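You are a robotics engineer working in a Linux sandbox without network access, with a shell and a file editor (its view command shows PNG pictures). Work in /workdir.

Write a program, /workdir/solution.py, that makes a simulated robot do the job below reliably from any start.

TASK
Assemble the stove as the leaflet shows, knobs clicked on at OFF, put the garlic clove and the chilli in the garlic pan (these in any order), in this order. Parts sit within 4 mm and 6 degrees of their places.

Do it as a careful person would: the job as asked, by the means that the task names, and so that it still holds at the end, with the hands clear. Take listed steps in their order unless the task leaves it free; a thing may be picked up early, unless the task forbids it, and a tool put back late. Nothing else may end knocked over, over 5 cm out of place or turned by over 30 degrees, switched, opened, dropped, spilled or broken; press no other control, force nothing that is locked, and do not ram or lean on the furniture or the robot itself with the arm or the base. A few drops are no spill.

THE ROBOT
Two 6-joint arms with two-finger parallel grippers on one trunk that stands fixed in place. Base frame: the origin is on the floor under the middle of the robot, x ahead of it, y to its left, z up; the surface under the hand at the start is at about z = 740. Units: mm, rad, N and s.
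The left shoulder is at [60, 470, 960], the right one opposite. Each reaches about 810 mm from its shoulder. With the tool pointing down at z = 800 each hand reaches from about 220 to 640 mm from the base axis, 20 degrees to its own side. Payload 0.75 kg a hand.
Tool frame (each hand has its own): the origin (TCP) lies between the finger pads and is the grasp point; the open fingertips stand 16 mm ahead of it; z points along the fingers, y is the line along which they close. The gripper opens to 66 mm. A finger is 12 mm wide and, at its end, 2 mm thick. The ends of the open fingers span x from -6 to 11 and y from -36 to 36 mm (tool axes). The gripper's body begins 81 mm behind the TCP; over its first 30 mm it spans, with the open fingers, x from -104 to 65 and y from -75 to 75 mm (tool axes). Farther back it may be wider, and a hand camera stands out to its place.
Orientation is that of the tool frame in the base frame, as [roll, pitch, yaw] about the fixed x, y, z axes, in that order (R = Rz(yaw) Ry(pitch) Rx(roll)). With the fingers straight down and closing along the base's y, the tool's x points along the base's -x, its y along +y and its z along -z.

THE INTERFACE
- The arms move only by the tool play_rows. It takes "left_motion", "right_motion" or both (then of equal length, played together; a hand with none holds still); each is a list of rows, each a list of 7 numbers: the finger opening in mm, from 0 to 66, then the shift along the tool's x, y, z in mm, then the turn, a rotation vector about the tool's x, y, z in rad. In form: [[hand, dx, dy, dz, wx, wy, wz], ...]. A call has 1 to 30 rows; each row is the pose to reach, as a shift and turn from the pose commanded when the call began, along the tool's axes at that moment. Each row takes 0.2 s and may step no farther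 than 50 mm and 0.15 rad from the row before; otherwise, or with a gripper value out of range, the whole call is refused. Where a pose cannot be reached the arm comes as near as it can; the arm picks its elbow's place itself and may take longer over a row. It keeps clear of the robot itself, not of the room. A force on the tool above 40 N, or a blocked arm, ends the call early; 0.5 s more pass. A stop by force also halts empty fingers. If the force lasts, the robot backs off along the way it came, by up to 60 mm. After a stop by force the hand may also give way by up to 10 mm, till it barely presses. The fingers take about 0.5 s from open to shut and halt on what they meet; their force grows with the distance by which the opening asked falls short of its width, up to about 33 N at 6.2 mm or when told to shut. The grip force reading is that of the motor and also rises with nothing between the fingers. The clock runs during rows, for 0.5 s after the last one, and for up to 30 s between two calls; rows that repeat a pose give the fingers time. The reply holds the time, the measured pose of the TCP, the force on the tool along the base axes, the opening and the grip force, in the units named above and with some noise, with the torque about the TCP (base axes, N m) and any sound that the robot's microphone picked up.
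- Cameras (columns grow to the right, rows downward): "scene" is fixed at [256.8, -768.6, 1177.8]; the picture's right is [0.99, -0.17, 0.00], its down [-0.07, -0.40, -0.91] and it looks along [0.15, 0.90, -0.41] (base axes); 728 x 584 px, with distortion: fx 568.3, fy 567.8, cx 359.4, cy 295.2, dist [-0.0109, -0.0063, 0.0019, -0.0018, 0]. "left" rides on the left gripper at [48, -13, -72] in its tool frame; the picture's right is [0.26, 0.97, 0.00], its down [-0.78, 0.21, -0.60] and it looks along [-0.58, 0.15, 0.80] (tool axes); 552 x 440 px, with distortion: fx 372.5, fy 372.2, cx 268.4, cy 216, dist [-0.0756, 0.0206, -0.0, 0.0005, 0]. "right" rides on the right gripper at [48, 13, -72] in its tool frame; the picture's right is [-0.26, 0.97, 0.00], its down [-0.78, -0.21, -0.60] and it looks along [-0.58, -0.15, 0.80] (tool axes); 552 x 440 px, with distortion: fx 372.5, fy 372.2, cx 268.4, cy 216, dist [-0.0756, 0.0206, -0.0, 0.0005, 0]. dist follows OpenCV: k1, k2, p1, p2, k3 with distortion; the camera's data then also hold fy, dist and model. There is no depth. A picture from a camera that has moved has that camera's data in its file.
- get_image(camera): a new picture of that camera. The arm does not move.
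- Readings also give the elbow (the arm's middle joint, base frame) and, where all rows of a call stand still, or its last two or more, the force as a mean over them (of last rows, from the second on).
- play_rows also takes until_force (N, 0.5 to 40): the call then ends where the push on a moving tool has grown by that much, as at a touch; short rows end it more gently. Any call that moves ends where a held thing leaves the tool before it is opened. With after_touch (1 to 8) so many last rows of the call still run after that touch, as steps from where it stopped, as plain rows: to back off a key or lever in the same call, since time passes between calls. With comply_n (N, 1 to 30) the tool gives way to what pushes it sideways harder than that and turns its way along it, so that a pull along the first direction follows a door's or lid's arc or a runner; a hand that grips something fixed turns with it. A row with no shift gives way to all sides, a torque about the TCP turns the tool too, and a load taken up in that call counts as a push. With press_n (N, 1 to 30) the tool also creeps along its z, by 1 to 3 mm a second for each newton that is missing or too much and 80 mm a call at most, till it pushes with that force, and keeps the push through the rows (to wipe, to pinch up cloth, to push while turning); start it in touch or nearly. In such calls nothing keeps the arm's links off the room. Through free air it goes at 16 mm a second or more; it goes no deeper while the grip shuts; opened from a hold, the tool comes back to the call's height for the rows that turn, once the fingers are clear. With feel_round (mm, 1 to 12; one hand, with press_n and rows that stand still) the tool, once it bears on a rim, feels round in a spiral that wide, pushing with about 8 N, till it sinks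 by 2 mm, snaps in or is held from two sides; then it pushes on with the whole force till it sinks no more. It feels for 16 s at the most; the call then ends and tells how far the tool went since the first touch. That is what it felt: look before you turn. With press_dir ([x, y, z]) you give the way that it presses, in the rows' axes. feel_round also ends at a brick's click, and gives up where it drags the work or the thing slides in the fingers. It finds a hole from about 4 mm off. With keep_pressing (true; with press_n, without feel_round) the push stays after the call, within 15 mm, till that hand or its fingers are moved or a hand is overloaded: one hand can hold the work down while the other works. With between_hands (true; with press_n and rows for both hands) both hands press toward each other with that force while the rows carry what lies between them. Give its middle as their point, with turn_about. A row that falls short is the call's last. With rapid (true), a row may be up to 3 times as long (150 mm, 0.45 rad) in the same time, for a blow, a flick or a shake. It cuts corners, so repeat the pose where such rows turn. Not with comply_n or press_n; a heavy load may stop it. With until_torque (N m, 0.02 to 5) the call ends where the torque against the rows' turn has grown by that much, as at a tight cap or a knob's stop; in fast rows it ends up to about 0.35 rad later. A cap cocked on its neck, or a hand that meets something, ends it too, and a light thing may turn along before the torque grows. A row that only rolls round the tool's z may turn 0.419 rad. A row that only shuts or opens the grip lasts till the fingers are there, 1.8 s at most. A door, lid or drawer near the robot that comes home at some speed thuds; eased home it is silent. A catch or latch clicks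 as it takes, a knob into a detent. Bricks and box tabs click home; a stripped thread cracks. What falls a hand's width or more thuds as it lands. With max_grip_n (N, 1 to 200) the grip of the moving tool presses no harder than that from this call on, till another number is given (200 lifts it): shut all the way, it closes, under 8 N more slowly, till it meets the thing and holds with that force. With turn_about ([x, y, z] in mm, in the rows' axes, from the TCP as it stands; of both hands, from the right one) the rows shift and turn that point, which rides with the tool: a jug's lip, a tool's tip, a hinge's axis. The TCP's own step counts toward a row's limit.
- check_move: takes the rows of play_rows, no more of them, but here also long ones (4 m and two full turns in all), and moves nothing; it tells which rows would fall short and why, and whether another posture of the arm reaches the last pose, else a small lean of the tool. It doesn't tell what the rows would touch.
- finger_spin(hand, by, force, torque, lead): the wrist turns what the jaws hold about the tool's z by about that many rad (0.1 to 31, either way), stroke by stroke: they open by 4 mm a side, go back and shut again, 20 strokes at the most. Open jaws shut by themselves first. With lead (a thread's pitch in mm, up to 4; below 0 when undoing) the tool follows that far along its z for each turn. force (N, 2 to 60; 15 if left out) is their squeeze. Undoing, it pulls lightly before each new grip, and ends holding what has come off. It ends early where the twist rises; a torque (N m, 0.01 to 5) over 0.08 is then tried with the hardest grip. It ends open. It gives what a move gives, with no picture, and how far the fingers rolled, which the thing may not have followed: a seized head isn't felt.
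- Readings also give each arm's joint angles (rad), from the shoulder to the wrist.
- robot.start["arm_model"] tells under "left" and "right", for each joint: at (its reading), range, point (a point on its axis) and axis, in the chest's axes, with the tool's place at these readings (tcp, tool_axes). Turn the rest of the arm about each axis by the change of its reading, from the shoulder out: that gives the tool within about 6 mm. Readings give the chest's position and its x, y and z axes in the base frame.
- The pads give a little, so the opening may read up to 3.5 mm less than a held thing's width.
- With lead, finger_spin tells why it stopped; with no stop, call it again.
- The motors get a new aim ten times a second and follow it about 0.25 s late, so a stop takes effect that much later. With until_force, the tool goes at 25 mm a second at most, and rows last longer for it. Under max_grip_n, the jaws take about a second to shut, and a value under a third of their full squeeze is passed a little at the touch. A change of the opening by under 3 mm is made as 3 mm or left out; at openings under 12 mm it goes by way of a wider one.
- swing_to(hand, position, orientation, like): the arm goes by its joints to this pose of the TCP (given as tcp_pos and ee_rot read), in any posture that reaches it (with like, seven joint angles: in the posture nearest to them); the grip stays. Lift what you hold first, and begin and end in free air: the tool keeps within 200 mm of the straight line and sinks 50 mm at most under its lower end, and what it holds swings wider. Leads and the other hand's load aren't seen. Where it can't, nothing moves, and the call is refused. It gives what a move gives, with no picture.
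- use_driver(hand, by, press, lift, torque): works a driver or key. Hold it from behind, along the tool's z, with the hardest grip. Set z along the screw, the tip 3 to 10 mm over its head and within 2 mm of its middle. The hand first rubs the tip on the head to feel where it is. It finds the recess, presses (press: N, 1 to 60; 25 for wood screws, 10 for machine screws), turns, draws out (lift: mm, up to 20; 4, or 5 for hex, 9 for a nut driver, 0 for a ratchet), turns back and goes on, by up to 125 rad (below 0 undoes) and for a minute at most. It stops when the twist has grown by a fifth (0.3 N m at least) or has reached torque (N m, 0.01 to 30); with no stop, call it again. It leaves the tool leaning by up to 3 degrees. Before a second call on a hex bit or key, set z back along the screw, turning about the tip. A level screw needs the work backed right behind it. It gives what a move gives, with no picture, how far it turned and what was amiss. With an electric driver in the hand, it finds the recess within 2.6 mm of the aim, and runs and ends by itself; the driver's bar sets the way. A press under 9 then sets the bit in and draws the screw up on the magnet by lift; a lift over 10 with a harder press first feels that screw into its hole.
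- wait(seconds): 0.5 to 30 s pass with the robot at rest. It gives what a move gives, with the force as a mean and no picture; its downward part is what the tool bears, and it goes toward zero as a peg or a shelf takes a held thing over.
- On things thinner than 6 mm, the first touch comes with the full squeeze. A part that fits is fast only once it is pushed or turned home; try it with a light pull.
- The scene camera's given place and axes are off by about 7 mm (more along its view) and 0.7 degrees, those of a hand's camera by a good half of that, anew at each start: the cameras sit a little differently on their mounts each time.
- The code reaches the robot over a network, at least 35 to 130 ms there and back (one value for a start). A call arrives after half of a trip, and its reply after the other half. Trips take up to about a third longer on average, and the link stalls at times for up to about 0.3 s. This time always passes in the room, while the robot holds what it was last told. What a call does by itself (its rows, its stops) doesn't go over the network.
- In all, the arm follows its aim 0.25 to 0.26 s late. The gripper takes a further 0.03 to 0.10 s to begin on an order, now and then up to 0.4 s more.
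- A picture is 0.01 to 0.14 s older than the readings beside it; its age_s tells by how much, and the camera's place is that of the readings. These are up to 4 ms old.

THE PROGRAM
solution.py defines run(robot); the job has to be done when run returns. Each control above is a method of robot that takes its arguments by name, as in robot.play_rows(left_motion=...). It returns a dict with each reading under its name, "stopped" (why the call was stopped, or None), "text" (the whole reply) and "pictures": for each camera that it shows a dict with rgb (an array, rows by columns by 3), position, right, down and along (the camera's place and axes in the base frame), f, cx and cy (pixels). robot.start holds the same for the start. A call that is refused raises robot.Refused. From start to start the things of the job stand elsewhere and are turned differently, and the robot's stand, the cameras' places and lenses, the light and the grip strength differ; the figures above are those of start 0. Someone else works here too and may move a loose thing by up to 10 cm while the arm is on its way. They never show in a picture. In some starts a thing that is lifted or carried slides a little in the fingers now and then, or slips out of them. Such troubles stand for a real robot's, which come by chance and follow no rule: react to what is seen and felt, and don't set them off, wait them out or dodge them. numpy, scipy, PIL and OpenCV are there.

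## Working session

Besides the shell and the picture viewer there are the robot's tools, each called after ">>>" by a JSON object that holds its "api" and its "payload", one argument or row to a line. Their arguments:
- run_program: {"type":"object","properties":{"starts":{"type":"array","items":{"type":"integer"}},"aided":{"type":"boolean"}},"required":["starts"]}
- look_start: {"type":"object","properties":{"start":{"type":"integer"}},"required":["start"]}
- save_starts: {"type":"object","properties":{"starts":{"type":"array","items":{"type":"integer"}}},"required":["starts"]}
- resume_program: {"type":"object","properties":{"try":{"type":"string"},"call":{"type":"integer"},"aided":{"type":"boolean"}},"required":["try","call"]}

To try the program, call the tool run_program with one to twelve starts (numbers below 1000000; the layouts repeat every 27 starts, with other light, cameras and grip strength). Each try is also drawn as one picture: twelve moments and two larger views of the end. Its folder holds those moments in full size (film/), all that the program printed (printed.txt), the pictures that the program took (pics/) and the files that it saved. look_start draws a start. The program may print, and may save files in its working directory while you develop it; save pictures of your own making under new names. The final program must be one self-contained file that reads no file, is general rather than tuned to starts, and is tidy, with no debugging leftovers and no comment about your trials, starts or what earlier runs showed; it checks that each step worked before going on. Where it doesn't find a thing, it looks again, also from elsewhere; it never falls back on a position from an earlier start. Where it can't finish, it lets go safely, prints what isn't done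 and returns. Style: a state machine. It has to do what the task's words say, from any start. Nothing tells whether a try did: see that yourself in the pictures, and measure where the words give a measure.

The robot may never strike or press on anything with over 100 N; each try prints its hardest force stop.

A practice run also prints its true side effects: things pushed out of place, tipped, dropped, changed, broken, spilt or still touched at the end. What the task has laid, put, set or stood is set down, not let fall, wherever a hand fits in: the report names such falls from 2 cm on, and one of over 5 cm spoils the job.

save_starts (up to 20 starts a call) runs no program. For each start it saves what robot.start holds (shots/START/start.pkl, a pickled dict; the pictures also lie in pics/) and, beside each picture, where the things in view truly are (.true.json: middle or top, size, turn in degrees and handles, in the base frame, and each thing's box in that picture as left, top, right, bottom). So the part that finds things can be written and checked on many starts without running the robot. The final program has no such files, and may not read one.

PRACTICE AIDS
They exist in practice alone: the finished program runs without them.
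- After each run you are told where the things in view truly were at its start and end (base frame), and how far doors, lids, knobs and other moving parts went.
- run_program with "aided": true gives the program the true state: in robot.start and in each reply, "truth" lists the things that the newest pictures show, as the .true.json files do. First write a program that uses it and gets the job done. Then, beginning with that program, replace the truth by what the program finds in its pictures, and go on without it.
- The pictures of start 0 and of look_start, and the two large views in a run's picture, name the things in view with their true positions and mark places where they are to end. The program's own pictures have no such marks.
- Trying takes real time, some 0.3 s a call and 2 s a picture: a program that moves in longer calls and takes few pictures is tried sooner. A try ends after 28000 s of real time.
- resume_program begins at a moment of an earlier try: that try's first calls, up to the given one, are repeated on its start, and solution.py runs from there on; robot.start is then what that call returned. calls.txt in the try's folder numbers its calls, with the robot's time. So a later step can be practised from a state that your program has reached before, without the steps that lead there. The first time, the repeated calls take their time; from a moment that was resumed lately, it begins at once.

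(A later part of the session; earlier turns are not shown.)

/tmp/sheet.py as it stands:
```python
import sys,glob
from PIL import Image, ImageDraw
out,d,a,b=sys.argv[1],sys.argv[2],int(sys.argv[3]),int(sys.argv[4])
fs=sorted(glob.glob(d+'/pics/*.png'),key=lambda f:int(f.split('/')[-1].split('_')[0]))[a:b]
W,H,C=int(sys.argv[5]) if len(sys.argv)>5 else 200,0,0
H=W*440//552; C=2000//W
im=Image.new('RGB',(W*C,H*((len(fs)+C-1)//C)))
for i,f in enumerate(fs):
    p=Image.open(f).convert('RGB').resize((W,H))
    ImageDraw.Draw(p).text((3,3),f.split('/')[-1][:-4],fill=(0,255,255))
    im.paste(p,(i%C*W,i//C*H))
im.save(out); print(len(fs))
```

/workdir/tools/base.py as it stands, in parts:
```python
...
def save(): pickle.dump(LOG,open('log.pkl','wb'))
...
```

View /workdir/runs/063_start35923/film.png

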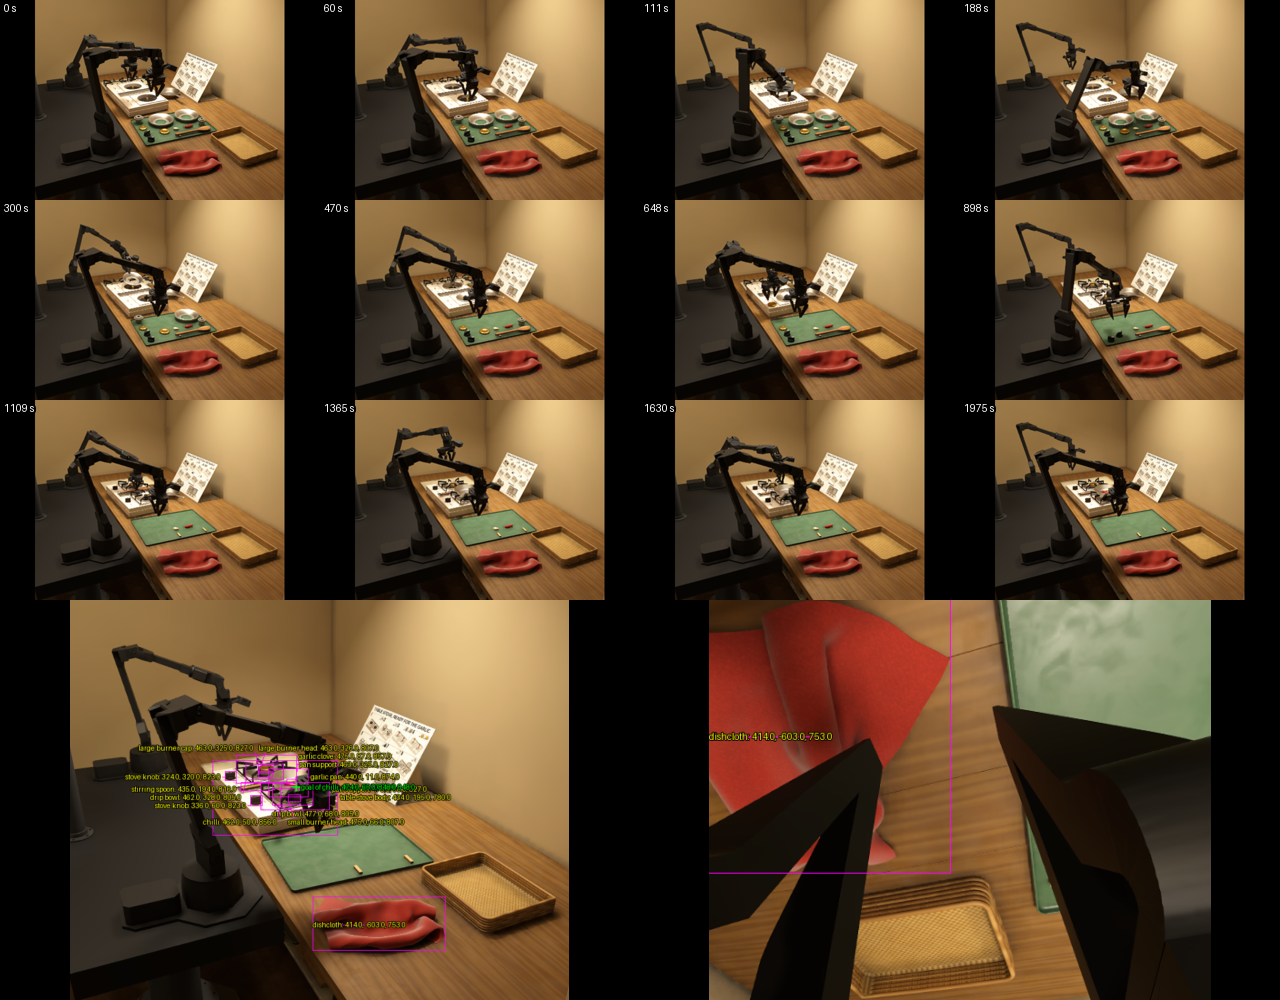

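```bash
cd /workdir && python3 /tmp/sheet.py /tmp/s1.png runs/063_start35923 0 110 200 && python3 /tmp/sheet.py /tmp/s2.png runs/063_start35923 110 220 200
```

```text
110
107
```

View /tmp/s2.png

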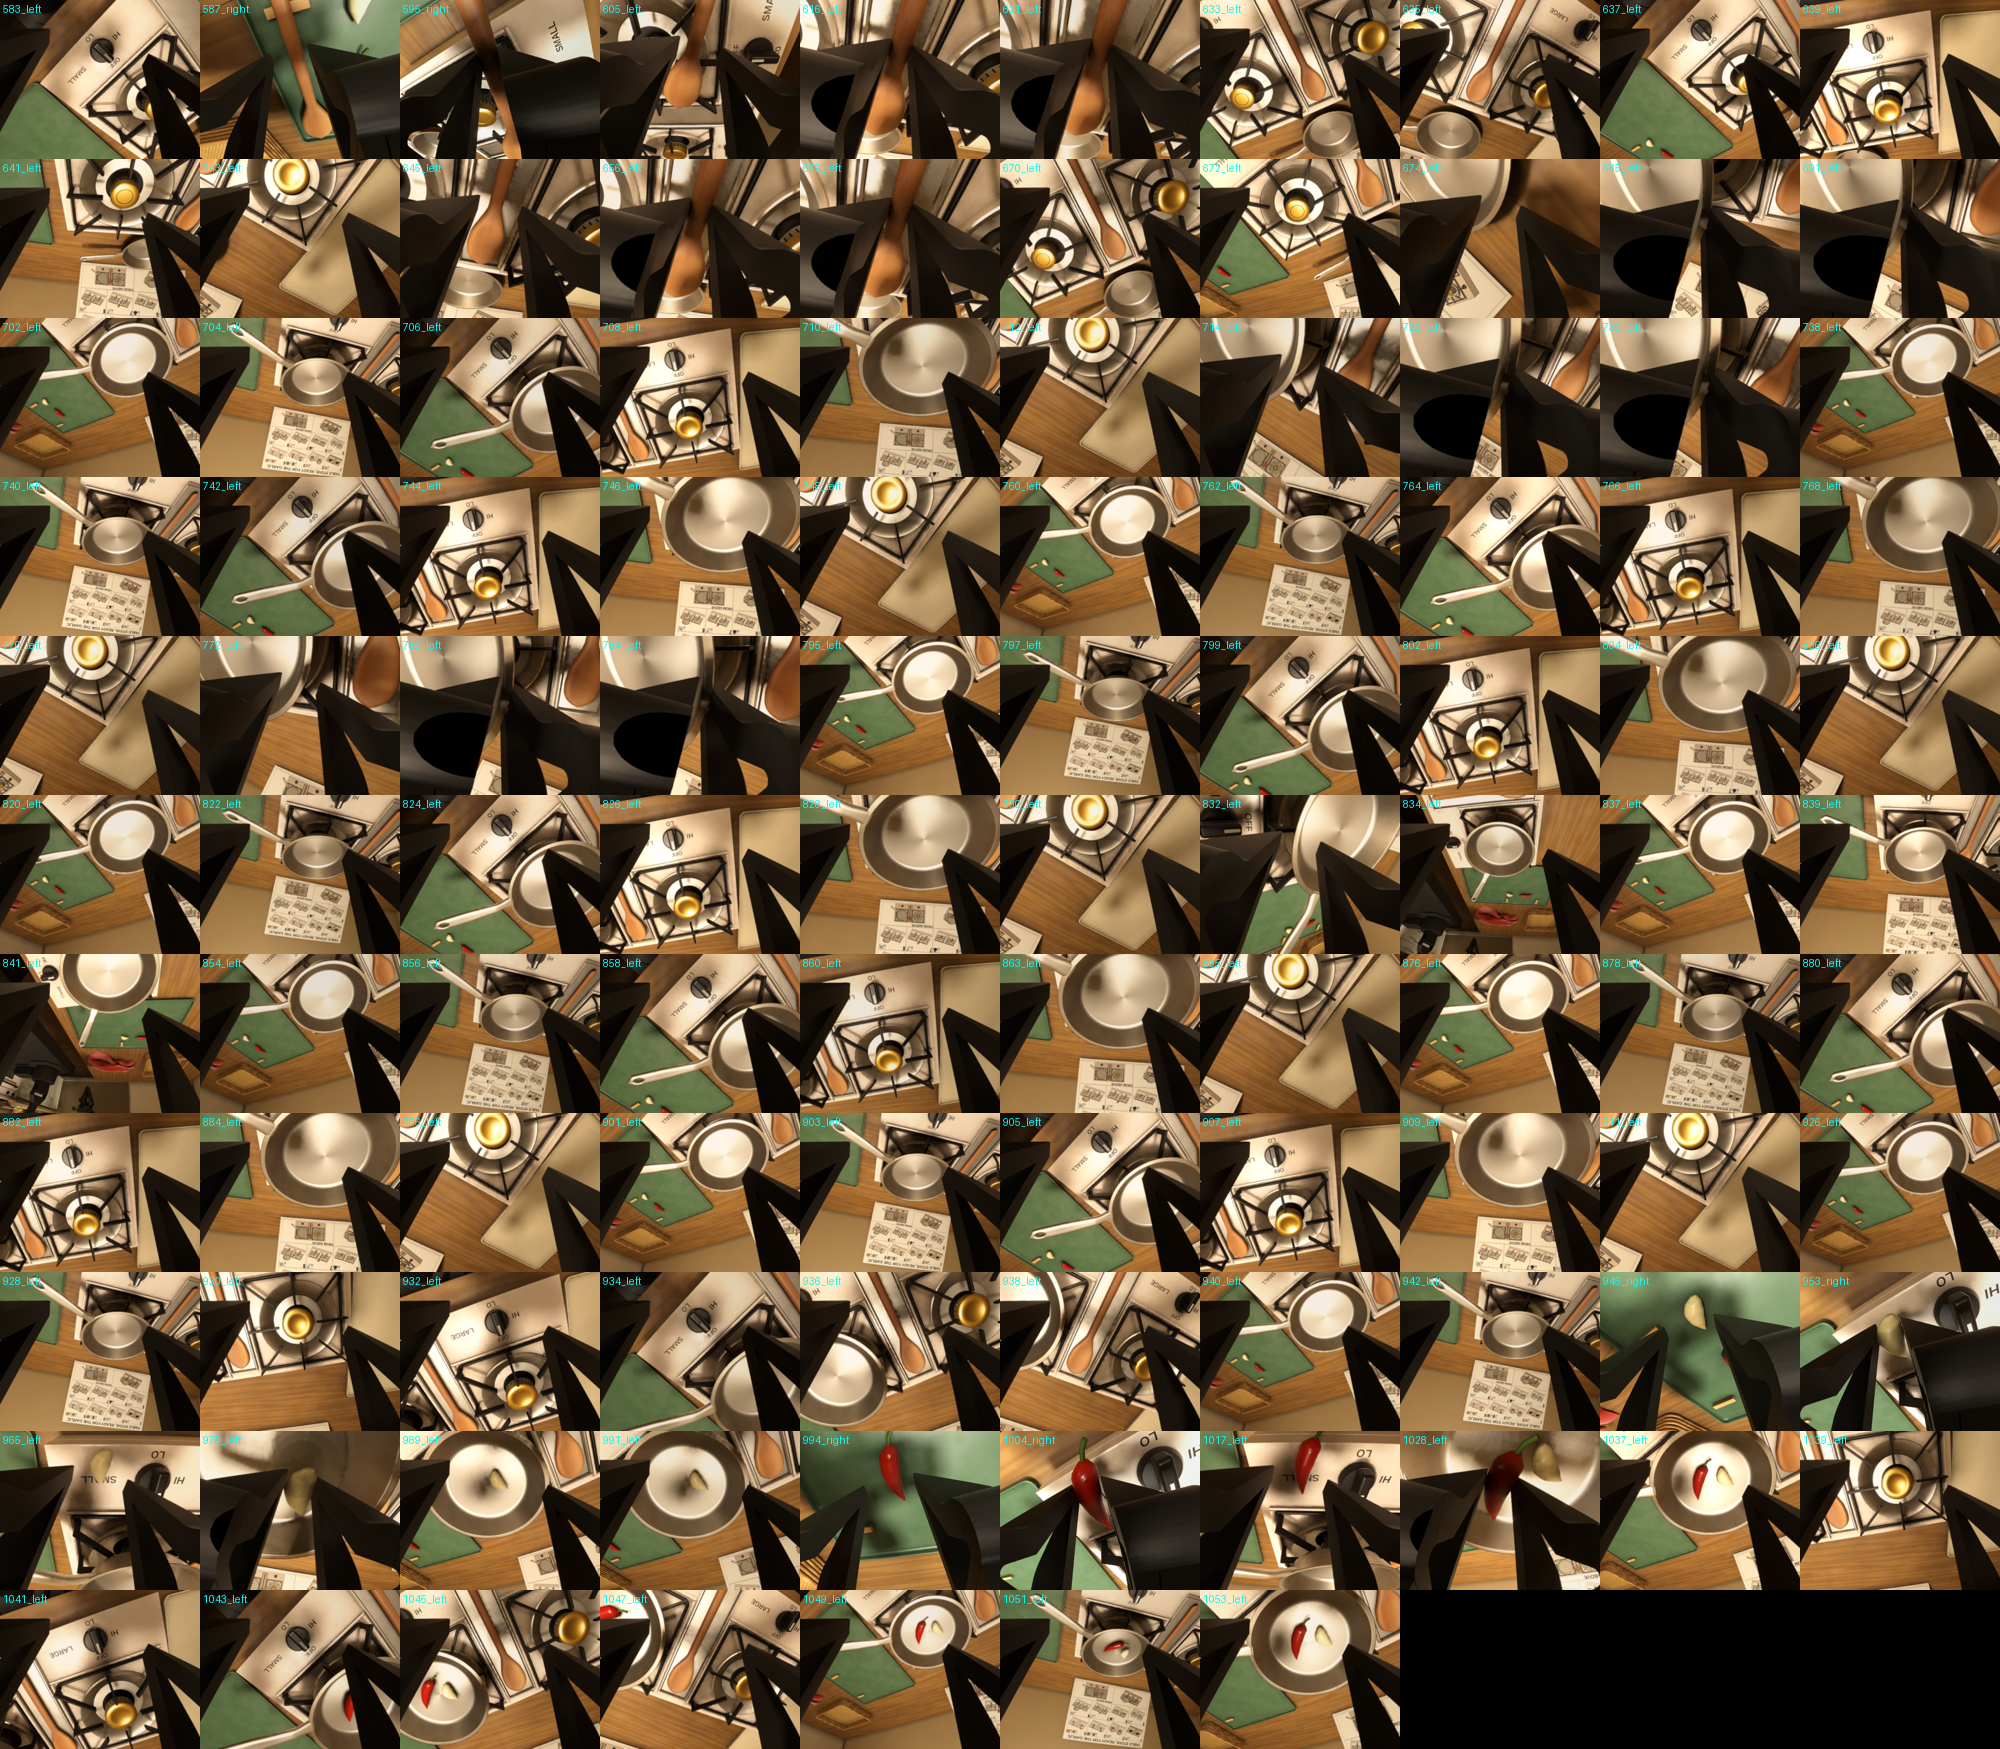

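```bash
cd /workdir && wc -l src/* && cat src/i_*.py
```

```text
   148 src/a_geometry.py
   318 src/b_vision.py
    66 src/c_stove.py
   205 src/d_arm.py
   329 src/e_parts.py
   127 src/f_scene.py
    64 src/g_setup.py
   262 src/h_plan.py
   532 src/i_job.py
  2051 total


# ---------------------------------------------------------------- the job

class State(enum.Enum):
    (CALIBRATE, SURVEY, PLAN, SEEK, APPROACH, GRASP, CARRY, SET_DOWN, CLICK, RELEASE, CHECK, CENTRE, RECOVER, REVIEW,
     FINISH) = range(15)


class Stopped(Exception):
    """A move in free air was cut short."""


SURVEY_SPOTS = {"right": [(-110, -370), (-110, -520), (30, -530), (30, -380), (170, -380), (170, -530)],
                "left": [(0, 380), (200, 380), (240, -80), (260, 0)]}
TRAY_KINDS = (BOWL, LARGE_HEAD, SMALL_HEAD, LARGE_CAP, SMALL_CAP, KNOB, SPOON, GARLIC, CHILLI)
HUNTING_GROUND = box_points(np.arange(-160, 330, 160), np.arange(-720, 600, 160), [TABLE_Z])
CERTAIN, SURE, LIKELY = 0.76, 0.7, 0.6
HOVER, DROOP = 24.0, 35.0
CLICK_FORCES, CLICK_DEPTHS = (25, 30), (14, 28, 45)
MOST_TRIES, MOST_STOPS = 12, 20


class Job:
    """The state machine: each state is a method that returns the next state."""

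    def __init__(self, robot):
        self.robot = robot
        self.arms = [Arm(robot, "left"), Arm(robot, "right")]
        self.scene = Scene()
        self.steps = leaflet()
        self.arm = self.step = self.move = self.held = self.source = None
        self.surveys = self.stops = self.setbacks = 0

    def run(self):
        state = State.CALIBRATE
        while state:
            try:
                state = getattr(self, state.name.lower())()
            except (Stopped, self.robot.Refused):
                state = State.RECOVER if state not in (State.CALIBRATE, State.FINISH) else None
            except Exception as fault:
                print(f"Fault in {state.name}: {fault!r}")
                state = State.FINISH if state is not State.FINISH else None
        undone = [step.name for step in self.steps if not step.done]
        print("Not done: " + "; ".join(undone) if undone else "All done.")

    # ---- moving and looking

    def park(self):
        arm = self.arm
        if arm:
            home = arm.calibration.foot @ upright(330, -arm.mirror * 430, 950) @ DOWN
            self.travel(arm, home)
            self.arm = None

    def travel(self, arm, goal):
        """Brings the arm to the goal, the other one being out of the way."""
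        if self.arm is not arm:
            self.park()
            self.arm = arm
        arm.synchronise()
        arm.drift = np.eye(4)
        load = self.load() if self.held is not None else None
        if not arm.follow(route(arm, self.scene, goal, load, self.setbacks)):
            raise Stopped

    def load(self):
        self.step.thing.pose = self.arm.pose @ self.held
        return self.step.thing

    def look(self, corrected=True):
        """A view from the working arm, whose own pose may be corrected by the stove where that shows."""
        arm = self.arm
        view = arm.view(arm.picture(), arm.joints)
        if self.held is not None:
            self.load()
        near = np.linalg.norm(LETTERING.points - view.pose[:3, 3], axis=1) < 190
        match = self.bare(view).locate(STOVE + LETTERING[near], (0.8, 0.8, 0.6, 0.003, 0.003, 0.003), (6, 4, 2.5, 2))
        if corrected and match.visible.sum() > 25 and match.found > 0.75:
            arm.drift = match.pose @ inverse(view.pose) @ arm.drift
            view.pose = match.pose
        return view

    def bare(self, view):
        """The view without the things that lie on the stove or above it."""
        return view.without(hull for thing in self.scene.things if thing.pose[2, 3] > TRAY_Z + 25
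                            for hull in thing.hulls())

    def relocate(self):
        """Looks whether the stove has been shifted; if so the frame follows it, and True is given."""
        views = [self.look_at((x, y, TOP_Z), 260, swing, self.arms[:1], False)
                 for x, y, swing in ((-80, -160, 0.0), (-80, 170, 0.0), (80, -170, 0.6), (80, 170, 0.6))]
        match = fit([self.bare(view) for view in views if view], STOVE, np.eye(4), (8, 8, 1e-3, 1e-5, 1e-5, 0.03),
                    (30, 18, 10, 5, 2.5))
        if match.found < 0.65 or np.abs(apply(match.pose, OUTLINE.points) - OUTLINE.points).max() < 1.5:
            return False
        back = inverse(match.pose)
        for arm in self.arms:
            arm.calibration.start_from(back @ arm.calibration.origin)
        self.scene.to_base = self.scene.to_base @ match.pose
        for thing in self.scene.things:
            if thing.pose[2, 3] < TRAY_Z + 25 or thing is self.step.thing:
                thing.pose = back @ thing.pose
        return True

    def look_at(self, target, distance, swing=0.0, arms=None, corrected=True, exposed=False):
        """A view of the target from whichever arm can take it, or None."""
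        for arm in arms or sorted(self.arms, key=lambda arm: np.linalg.norm(arm.shoulder - target)):
            pose = viewpoint(arm, self.scene, np.array(target, float), distance, swing, exposed=exposed)
            if pose is not None:
                arm.opening = OPEN
                self.travel(arm, pose)
                return self.look(corrected)
        return None

    def note_things(self, view, kinds, centre, radius):
        """Adds to the scene what the view shows of these kinds, standing on the table or on the stove."""
        for kind in kinds:
            for level in kind.levels:
                for thing in kind.candidates(view, (centre[0], centre[1], level), radius):
                    if thing.merit > LIKELY and abs(self.scene.floor(thing.pose[:3, 3]) - level) < 15:
                        self.scene.add(thing)

    def missing(self):
        """The kinds of which fewer things are known than the job needs."""
        kinds = [step.kind for step in self.steps]
        known = [thing.kind.name for thing in self.scene.things if thing.headed]
        return [kind for kind in dict.fromkeys(kinds) if known.count(kind.name) < kinds.count(kind)]

    def guesses(self, view, centre, radius):
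        """What in the view may be the step's thing, in any of its guises; the best first."""
        if centre[2] < TRAY_Z + 25:
            view = view.without([OUTLINE.points])
        things = [thing for guise in self.step.kind.guises for thing in guise.candidates(view, centre, radius)]
        return sorted((thing for thing in things if thing.merit > 0.55 and self.scene.admits(thing)),
                      key=Thing.rank, reverse=True)

    def examine(self, guess):
        """The thing that close looks from three sides show where it was guessed to be, or None."""
        centre, sights, things = np.r_[guess.middle()[:2], guess.bottom()], {}, []
        for swing in (0.0, 1.1, -1.1):
            view = self.look_at(guess.focus(), 190 + guess.kind.radius / 2, swing, exposed=True)
            if view:
                sights[view] = self.guesses(view, centre, 25) + [guess]
                guess = guess if guess.headed else max(sights[view], key=Thing.rank)
        for view, guesses in sights.items():
            for guise in self.step.kind.guises:
                things += [guise.confirm(each.pose, view, list(sights))
                           for each in [each for each in guesses if each.kind is guise][:2]]
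        return max((thing for thing in things if thing.merit > CERTAIN and thing.headed and self.scene.admits(thing)),
                   key=Thing.rank, default=None)

    def verdict(self):
        """Marks the step as done if its thing sits right; otherwise gives the state that comes next for it."""
        step, offset = self.step, (self.step.thing.pose - self.step.places[0].pose)[:3, 3]
        if step.propped(step.thing):
            return State.PLAN
        step.done = step.misfit(step.thing) < 1 and step.places[0].clicks == step.clicked
        near = step.kind.rim and np.hypot(*offset[:2]) < 17 and offset[2] < 15 and not step.done
        step.nudges += bool(near)
        return State.CENTRE if near and (step.kind is BOWL or step.nudges % 5) else State.PLAN

    def track(self, view, thing, tilt=0.01):
        """The thing as this view shows it near its known pose, or None."""
        kind, tilt = thing.kind, max(tilt, thing.kind.sway / 3)
        spread = (2.5, 2.5, 1.5, tilt, tilt, min(0.1, 3 / kind.radius) if kind.period else 1e-4)
        sights = [kind.near(view, thing.pose, thing.pose, spread, 40)]
        if (sights[0].merit < 0.85 or not sights[0].headed) and lean(thing.pose) < 0.15:
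            sights += kind.candidates(view, thing.pose[:3, 3], 25)
        best = max(sights, key=Thing.rank)
        return best if best.merit > LIKELY and best.headed else None

    def inspect(self, step):
        """Measures where the step's thing lies, from two sides unless it is plainly right; tells whether it showed."""
        thing, kind, views = step.thing, step.kind, []
        tilt = 0.01 if kind.period else 0.04
        for swing in (0.0, 0.9, -0.9, 1.8):
            view = self.look_at(thing.focus(), 190 + kind.radius / 2, swing, self.arms)
            sight = view and self.track(view, thing, tilt)
            if sight:
                views = [view] + views * bool(np.linalg.norm((sight.pose - thing.pose)[:3, 3]) < 8)
                thing.pose = (kind.refine(views, sight.pose, (2, 2, 2, tilt, tilt, 0.03)) if views[1:] else sight).pose
                if len(views) == 2 or step.misfit(thing) < 0.7:
                    break
        return bool(views)

    # ---- handling

    def sight_load(self):
        """Measures how the thing lies in the fingers, if it shows there."""
        view, kind, tool = self.look(), self.step.thing.kind, self.arm.pose
        pose, spread = tool @ self.held, (2.5, 1, 2, 0.012, 0.05, 0.015)
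        if kind.hang:
            spread = (2, 1.5, 2.5, 0.04, 0.06, 0.04)
            droops = np.arange(0, kind.hang - slope_of(self.move.grasp) + 0.5, 0.07)
            pose = max((kind.near(view, tool, tool @ self.move.drooping(self.held, droop), spread, 10)
                        for droop in droops), key=Thing.rank).pose
        sight = kind.near(view, tool, pose, spread)
        if sight.merit > (LIKELY if kind.hang else SURE):
            self.held = inverse(tool) @ sight.pose

    def holding(self):
        return self.arm.opening == 0 and self.arm.width > max(0.8, self.step.thing.kind.width - 8)

    def wedged(self):
        return self.arm.width > self.step.thing.kind.width + 6

    def resting(self):
        """The held thing's pose in the tool frame once its place bears it; one that hangs is levelled by that."""
        return self.move.drooping(self.held, 0.0) if self.step.kind.hang else self.held

    def over_goal(self, height):
        """The tool's pose that far over its last one; a hanging thing is kept with its heel over the heel's place."""
        move, heel, offset = self.move, self.step.kind.heel, np.array([0.0, 0.0, height])
        if heel:
            heel = move.across * heel[0] + [0, 0, heel[1]]
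            droop = max(0.0, min(height / np.linalg.norm(move.pivot - heel), move.droop(self.held)))
            offset[:2] = (move.goal[:3, :3] @ (apply(rocked(heel, move.across, droop), move.pivot) - move.pivot))[:2]
        return moved(move.goal, offset) @ inverse(self.resting())

    def height(self):
        return (self.arm.pose @ self.resting())[2, 3] - self.move.goal[2, 3]

    def lowest(self):
        """The height over its goal to which the held thing can go with the fingertips above its place's floor."""
        return self.move.place.floor - apply(self.over_goal(0.0), TIPS_Z * UP)[2]

    def bring(self, height, tolerance=None):
        """Moves the held thing to this height over its goal; gives the height at which it then is."""
        arm, tool = self.arm, self.over_goal(max(height, self.lowest()))
        if not (arm.settle(tool, tolerance, self.held[:3, 3]) if tolerance else arm.move(tool, 5.0, free=False)):
            raise Stopped
        return self.height()

    def push(self, force, **options):
        """Presses straight down with the force; gives the height over the goal that the thing comes to."""
        arm = self.arm
        down = arm.pose[:3, :3].T @ [0, 0, -1]
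        arm.play([arm.command] * 10, press_n=force, press_dir=down.tolist(), max_grip_n=200, **options)
        height = self.height()
        arm.synchronise()
        return height

    def astray(self, height):
        """Whether the held thing has stopped above or beside its seat, or a round one is tilted in the fingers."""
        if height > max(self.lowest(), 0) + 3.5 or np.hypot(*(self.load().pose - self.move.goal)[:2, 3]) > 7:
            return True
        if self.step.kind.period:
            return False
        self.sight_load()
        return lean(self.load().pose) > 0.055

    def let_go(self, opening, overlap=0.0):
        """Opens the fingers and draws them clear; they go on opening while one of them lies under the thing."""
        arm = self.arm
        arm.synchronise()
        arm.grip(opening)
        self.held, start = None, arm.pose
        for back in np.arange(3, overlap + 1, 3):
            arm.opening = opening + 2 * back
            arm.move(start @ shift(z=-back), free=False)
        if not arm.move(start @ shift(z=-BACK), 9.0):
            raise Stopped

    def put_down(self):
        """Lowers the held thing till it touches, wherever that is, and lets go."""
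        drop, self.setbacks = TABLE_Z - self.load().pose[2, 3], 0
        self.arm.move(moved(self.arm.pose, (0, 0, drop)), 5.0, free=False, until_force=8)
        self.let_go(self.load().kind.gape)

    def try_again(self):
        """Carries the held thing to its goal anew; if that keeps failing or it is wedged, to where it was taken."""
        self.setbacks = max(self.setbacks + 1, 3 * self.wedged())
        if self.setbacks == 3:
            self.move.place, self.move.goal = Place(self.source, tolerance=np.inf), self.source
            self.step.reviewed = False
        if self.setbacks < 5:
            return State.CARRY
        self.put_down()
        return State.SEEK

    # ---- the states

    def calibrate(self):
        """Finds the stove and fits both arms' errors to pictures of it."""
        left, right = self.arms
        shots = {arm: [(self.robot.start["pictures"][arm.side], arm.joints)] for arm in self.arms}
        for arm in self.arms:
            arm.synchronise()
        right.move(shift(330, -330, 1000) @ DOWN)
        for count, (x, y) in enumerate(itertools.product((400, 300, 520), (150, 330))):
            left.move(aimed(left, np.array([x, y, TOP_Z]), 320, 0.4, -0.2))
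            shots[left].append((left.picture(), left.joints))
            stove = find_stove([left.view(*shot) for shot in shots[left]]) if count else None
            if stove is not None:
                break
        else:
            return State.FINISH
        self.scene.to_base = stove
        for arm in self.arms:
            arm.calibration.start_from(inverse(self.scene.to_base))
            for (x, y), distance, swing, pitch in CALIBRATION_VIEWS[arm.side]:
                pose = viewpoint(arm, self.scene, np.array([x, y, TOP_Z]), distance, swing, pitch)
                if pose is not None:
                    self.travel(arm, pose)
                    shots[arm].append((arm.picture(), arm.joints))
            if calibrate(arm, shots[arm]) < 4:
                return State.FINISH
            self.scene.to_base = inverse(arm.calibration.foot)
        return State.SURVEY

    def survey(self):
        """Looks over the table round the stove for the things that are missing, each time from other places."""
        swing, scale = (0.0, 0.5, -0.5, 0.9)[self.surveys % 4], 1 + 0.12 * (self.surveys % 3)
        self.surveys += 1
        wanted = self.missing()
        for arm in self.arms[::-1]:
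            kinds = [kind for kind in wanted if (kind in TRAY_KINDS) == (arm.side == "right") or self.surveys > 2]
            for x, y in SURVEY_SPOTS[arm.side] if kinds else ():
                view = self.look_at((x * scale, y * scale, TRAY_Z), 280 * scale, swing, [arm])
                if view:
                    self.note_things(view, kinds, (x * scale, y * scale), 190)
        return State.SURVEY if self.missing() and self.surveys < 3 else State.PLAN

    def plan(self):
        """Chooses the thing, the arm and the grasp for the first step that isn't done."""
        step = self.step = next((step for step in self.steps if not step.done), None)
        if step is None or not step.reviewed:
            return State.REVIEW
        step.tries += 1
        if step.tries > MOST_TRIES:
            return State.FINISH
        wanted = sum(other.kind is step.kind and not other.done for other in self.steps)
        free = [thing for thing in self.scene.things if thing.kind is step.kind and thing.step is None]
        choice = [step.thing] if step.thing else sorted(free, key=Thing.rank)[-wanted:]
        if not choice:
            return State.SURVEY
        moves = {thing: plan(self.arms, self.scene, step, thing) for thing in choice if thing.headed}
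        step.thing = min(choice, key=lambda thing: moves[thing].cost if moves.get(thing) else np.inf)
        step.thing.step, self.move = step, moves.get(step.thing)
        step.reviewed = not step.propped(step.thing)
        return State.APPROACH if self.move else State.SEEK

    def seek(self):
        """Looks for the step's thing, whichever way it lies: round its last place first, then farther and farther."""
        step, lost = self.step, self.step.thing
        self.scene.things.remove(lost)
        last, refuted = lost.middle(), []
        grid = sorted(HUNTING_GROUND, key=lambda spot: np.linalg.norm((spot - last)[:2]))
        for count, spot in enumerate([last] * 3 + grid[:14] + [last] * 2 + grid[14:]):
            view = self.look_at((spot[0], spot[1], self.scene.floor(spot)), 260 + step.kind.radius / 2,
                                (0, 1.1, -1.1, 0.5, -0.5)[(count + step.tries - 1) % 5])
            levels = {*step.kind.levels, step.places[0].pose[2, 3]} if view else ()
            guesses = [guess for level in levels for guess in self.guesses(view, (spot[0], spot[1], level), 130)]
            for guess in sorted(guesses, key=Thing.rank, reverse=True)[:3]:
                if all(np.linalg.norm(guess.focus() - other.focus()) > 25 for other in refuted):
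                    refuted.append(guess)
                    thing = self.examine(guess)
                    if thing:
                        step.thing, thing.step = thing, step
                        self.scene.things.append(thing)
                        step.confirmed = np.linalg.norm(thing.middle() - last) < 4
                        return self.verdict()
        return State.FINISH

    def approach(self):
        """Brings the open fingers before the thing and looks whether it is still there."""
        step, arm, thing = self.step, self.move.arm, self.step.thing
        step.picks.append((arm, thing.pose @ self.move.pick))
        arm.opening = thing.kind.opening(self.move.twist)
        self.travel(arm, thing.pose @ self.move.pick @ shift(z=-BACK))
        sight = self.track(self.look(), thing) or step.confirmed and thing
        step.confirmed = False
        if not sight:
            return State.SEEK
        change = apply(sight.pose, thing.kind.corners) - apply(thing.pose, thing.kind.corners)
        thing.pose = sight.pose
        return State.GRASP if np.linalg.norm(change, axis=1).max() < 14 else State.PLAN

    def grasp(self):
        arm, thing, place = self.arm, self.step.thing, self.move.place
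        tool, gape = thing.pose @ self.move.pick, arm.opening
        if not (arm.settle(tool @ shift(z=-24), 1.5) and arm.move(tool, 6.0, free=False)):
            raise Stopped
        if np.linalg.norm(arm.pose[:3, 3] - tool[:3, 3]) > 1.2:
            arm.move(tool, 6.0, free=False)
        before = arm.pose
        arm.grip(0, thing.kind.force)
        thing.pose = thing.pose @ turn(z=self.move.twist)
        if not self.holding() or self.wedged():
            self.let_go(gape)
            return State.PLAN
        self.held = inverse(before if thing.kind.hang else arm.pose) @ thing.pose
        self.held[1, 3] = inverse(self.move.grasp)[1, 3]
        self.source, self.setbacks, arm.heard = thing.pose, 0, ""
        if abs(thing.pose[2, 3] - TRAY_Z) < 3 and lean(thing.pose) < 0.05:
            self.scene.vacated.append(thing.pose[:3, 3])
        on_spindle = place.clicks and np.linalg.norm(thing.pose[:3, 3] - place.pose[:3, 3]) < 6
        return State.CLICK if on_spindle else State.CARRY

    def carry(self):
        arm = self.arm
        if not arm.move(moved(arm.pose, (0, 0, 20)), 5.0):
            raise Stopped
        if self.step.kind.hang:
            self.held = self.move.drooping(self.held, self.step.kind.hang - slope_of(self.move.grasp))
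        self.travel(arm, self.over_goal(self.move.place.entry + HOVER + DROOP * bool(self.step.kind.hang)))
        self.sight_load()
        return State.SET_DOWN if self.holding() else State.RECOVER

    def set_down(self):
        """Lines the thing up over its place and lowers it till it is borne."""
        place = self.move.place
        for height in np.arange(self.height() - 18, place.entry + 15, -18):
            self.bring(height, 2.5)
        self.bring(place.entry + 7, 1.5)
        if place.exact:
            self.sight_load()
        self.bring(place.entry + 4, 0.7 if place.exact else 1.5)
        if place.gap is not None:
            self.bring(place.gap + 3)
            self.bring(place.gap)
            return State.RELEASE
        for aim in np.r_[np.arange(place.entry - 2, 2, -4), 0, -3, -6, -9]:
            height = self.bring(aim)
            if height - aim > (3.5 if aim > 0 else 2.2):
                break
        if place.entry and self.astray(height) and self.astray(self.push(10, feel_round=4)):
            return self.try_again()
        return State.CLICK if place.clicks else State.RELEASE

    def click(self):
        """Turns the knob to OFF if need be, and presses it harder and harder till it is heard to snap on."""
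        arm = self.arm
        if abs(wrap(heading(self.load().pose) - heading(self.move.goal))) > 0.05:
            self.bring(self.height())
        for force in CLICK_FORCES:
            if "snap" not in arm.heard:
                self.push(force)
        for depth in CLICK_DEPTHS:
            if "snap" not in arm.heard and arm.in_step:
                arm.move(moved(arm.pose, (0, 0, -depth)), 1.6, free=False)
                arm.play([arm.joints - arm.sag(arm.joints)])
        self.step.clicked |= "snap" in arm.heard
        return State.RELEASE

    def release(self):
        if self.height() < self.lowest() - 2:
            self.bring(self.lowest())
        thing, pose = self.step.thing, self.arm.pose @ self.resting()
        thing.pose = pose if thing.kind.waist else self.move.place.seated(pose)
        self.let_go(thing.kind.gape, self.move.place.overlap)
        self.setbacks = 0
        if thing.kind.waist:
            return State.SEEK
        return State.CHECK if self.move.place in self.step.places else State.PLAN

    def check(self):
        """Looks whether the thing sits in its place."""
        if not self.inspect(self.step):
            return State.SEEK
        return State.CHECK if self.step.misfit(self.step.thing) >= 1 and self.relocate() else self.verdict()

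    def centre(self):
        """Presses a drip bowl home with the fingertips, or pushes the pan home with the pad of an open finger."""
        step, arm = self.step, self.arms[0]
        step.tries += 1
        planner, opening = (pan_push, PUSH_GAPE) if step.kind is PAN else (bowl_press, 0.0)
        push = planner(arm, self.scene, step.thing, step.places[0].pose)
        if push is None or step.tries > MOST_TRIES:
            return State.PLAN
        (start, end, way), arm.opening = push, opening
        self.travel(arm, start @ shift(z=-BACK))
        if not arm.settle(start @ shift(z=-18), 1.0):
            raise Stopped
        arm.move(start, 5.0, free=False)
        extra = 0.0
        for _ in range(4):
            arm.move(moved(end, extra * way), 2.0, free=False)
            lack = (apply(end, TIPS_Z * UP) - apply(arm.pose, TIPS_Z * UP)) @ way
            extra = min(extra + lack, 6.0)
            if lack < 0.5:
                break
        arm.synchronise()
        arm.move(moved(arm.pose, -4 * way), free=False)
        arm.move(arm.pose @ shift(z=-BACK), 9.0)
        step.thing.pose = step.places[0].pose.copy()
        return State.CHECK

    def recover(self):
        """After a stop: a thing still held is carried anew, a lost one is sought."""
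        self.stops += 1
        if self.stops > MOST_STOPS:
            return State.FINISH
        if self.held is not None and self.holding():
            return self.try_again()
        lost = self.held is not None and self.load()
        self.setbacks = 0 if lost else min(self.setbacks + 1, 3)
        self.let_go(lost.kind.gape if lost else self.arm.opening)
        if not lost:
            self.relocate()
        return State.SEEK if lost else State.PLAN

    def review(self):
        """Looks again at the open parts that the coming step covers; a part that has shifted is done anew.

        All open parts are looked at when that step has failed, after the heads, after the pan and at the end.
        """
        coming, done = self.step, [step for step in self.steps if step.done]
        for step in done:
            due = not coming or coming.tries or coming.covers(step) or done[-1].kind in (SMALL_HEAD, PAN)
            if due and not any(later.thing and later.covers(step, now=True)
                               for later in self.steps[self.steps.index(step):]):
                self.step, step.thing.pose = step, step.places[0].seated(step.thing.pose)
                if not self.inspect(step) or step.misfit(step.thing) > 1.25:
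                    step.done, step.tries = False, step.tries + 1
                    return State.CHECK if step.tries <= MOST_TRIES else State.FINISH
        if coming:
            coming.reviewed = True
        return State.PLAN if coming else State.FINISH

    def finish(self):
        """Puts down a thing still held and takes the hand away."""
        if self.held is not None:
            self.put_down()
        self.park()
        return None


def run(robot):
    Job(robot).run()
```

```bash
cd /workdir && cat > /tmp/last.py <<'EOF'
import sys,glob
from PIL import Image, ImageDraw
ds=sorted(glob.glob(sys.argv[2]))[int(sys.argv[3]):int(sys.argv[4])]
W=285;H=W*440//552;N=7
im=Image.new('RGB',(W*N,H*len(ds)))
for r,d in enumerate(ds):
    fs=sorted(glob.glob(d+'/pics/*.png'),key=lambda f:int(f.split('/')[-1].split('_')[0]))[-N-1:-1]
    for i,f in enumerate(fs):
        p=Image.open(f).convert('RGB').resize((W,H))
        ImageDraw.Draw(p).text((3,3),d.split('start')[-1]+' '+f.split('/')[-1][:-4],fill=(0,255,255))
        im.paste(p,(i*W,r*H))
im.save(sys.argv[1])
EOF
python3 /tmp/last.py /tmp/l1.png 'runs/063_*' 0 6; python3 /tmp/last.py /tmp/l2.png 'runs/063_*' 6 12
```

```text
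(no output)
```

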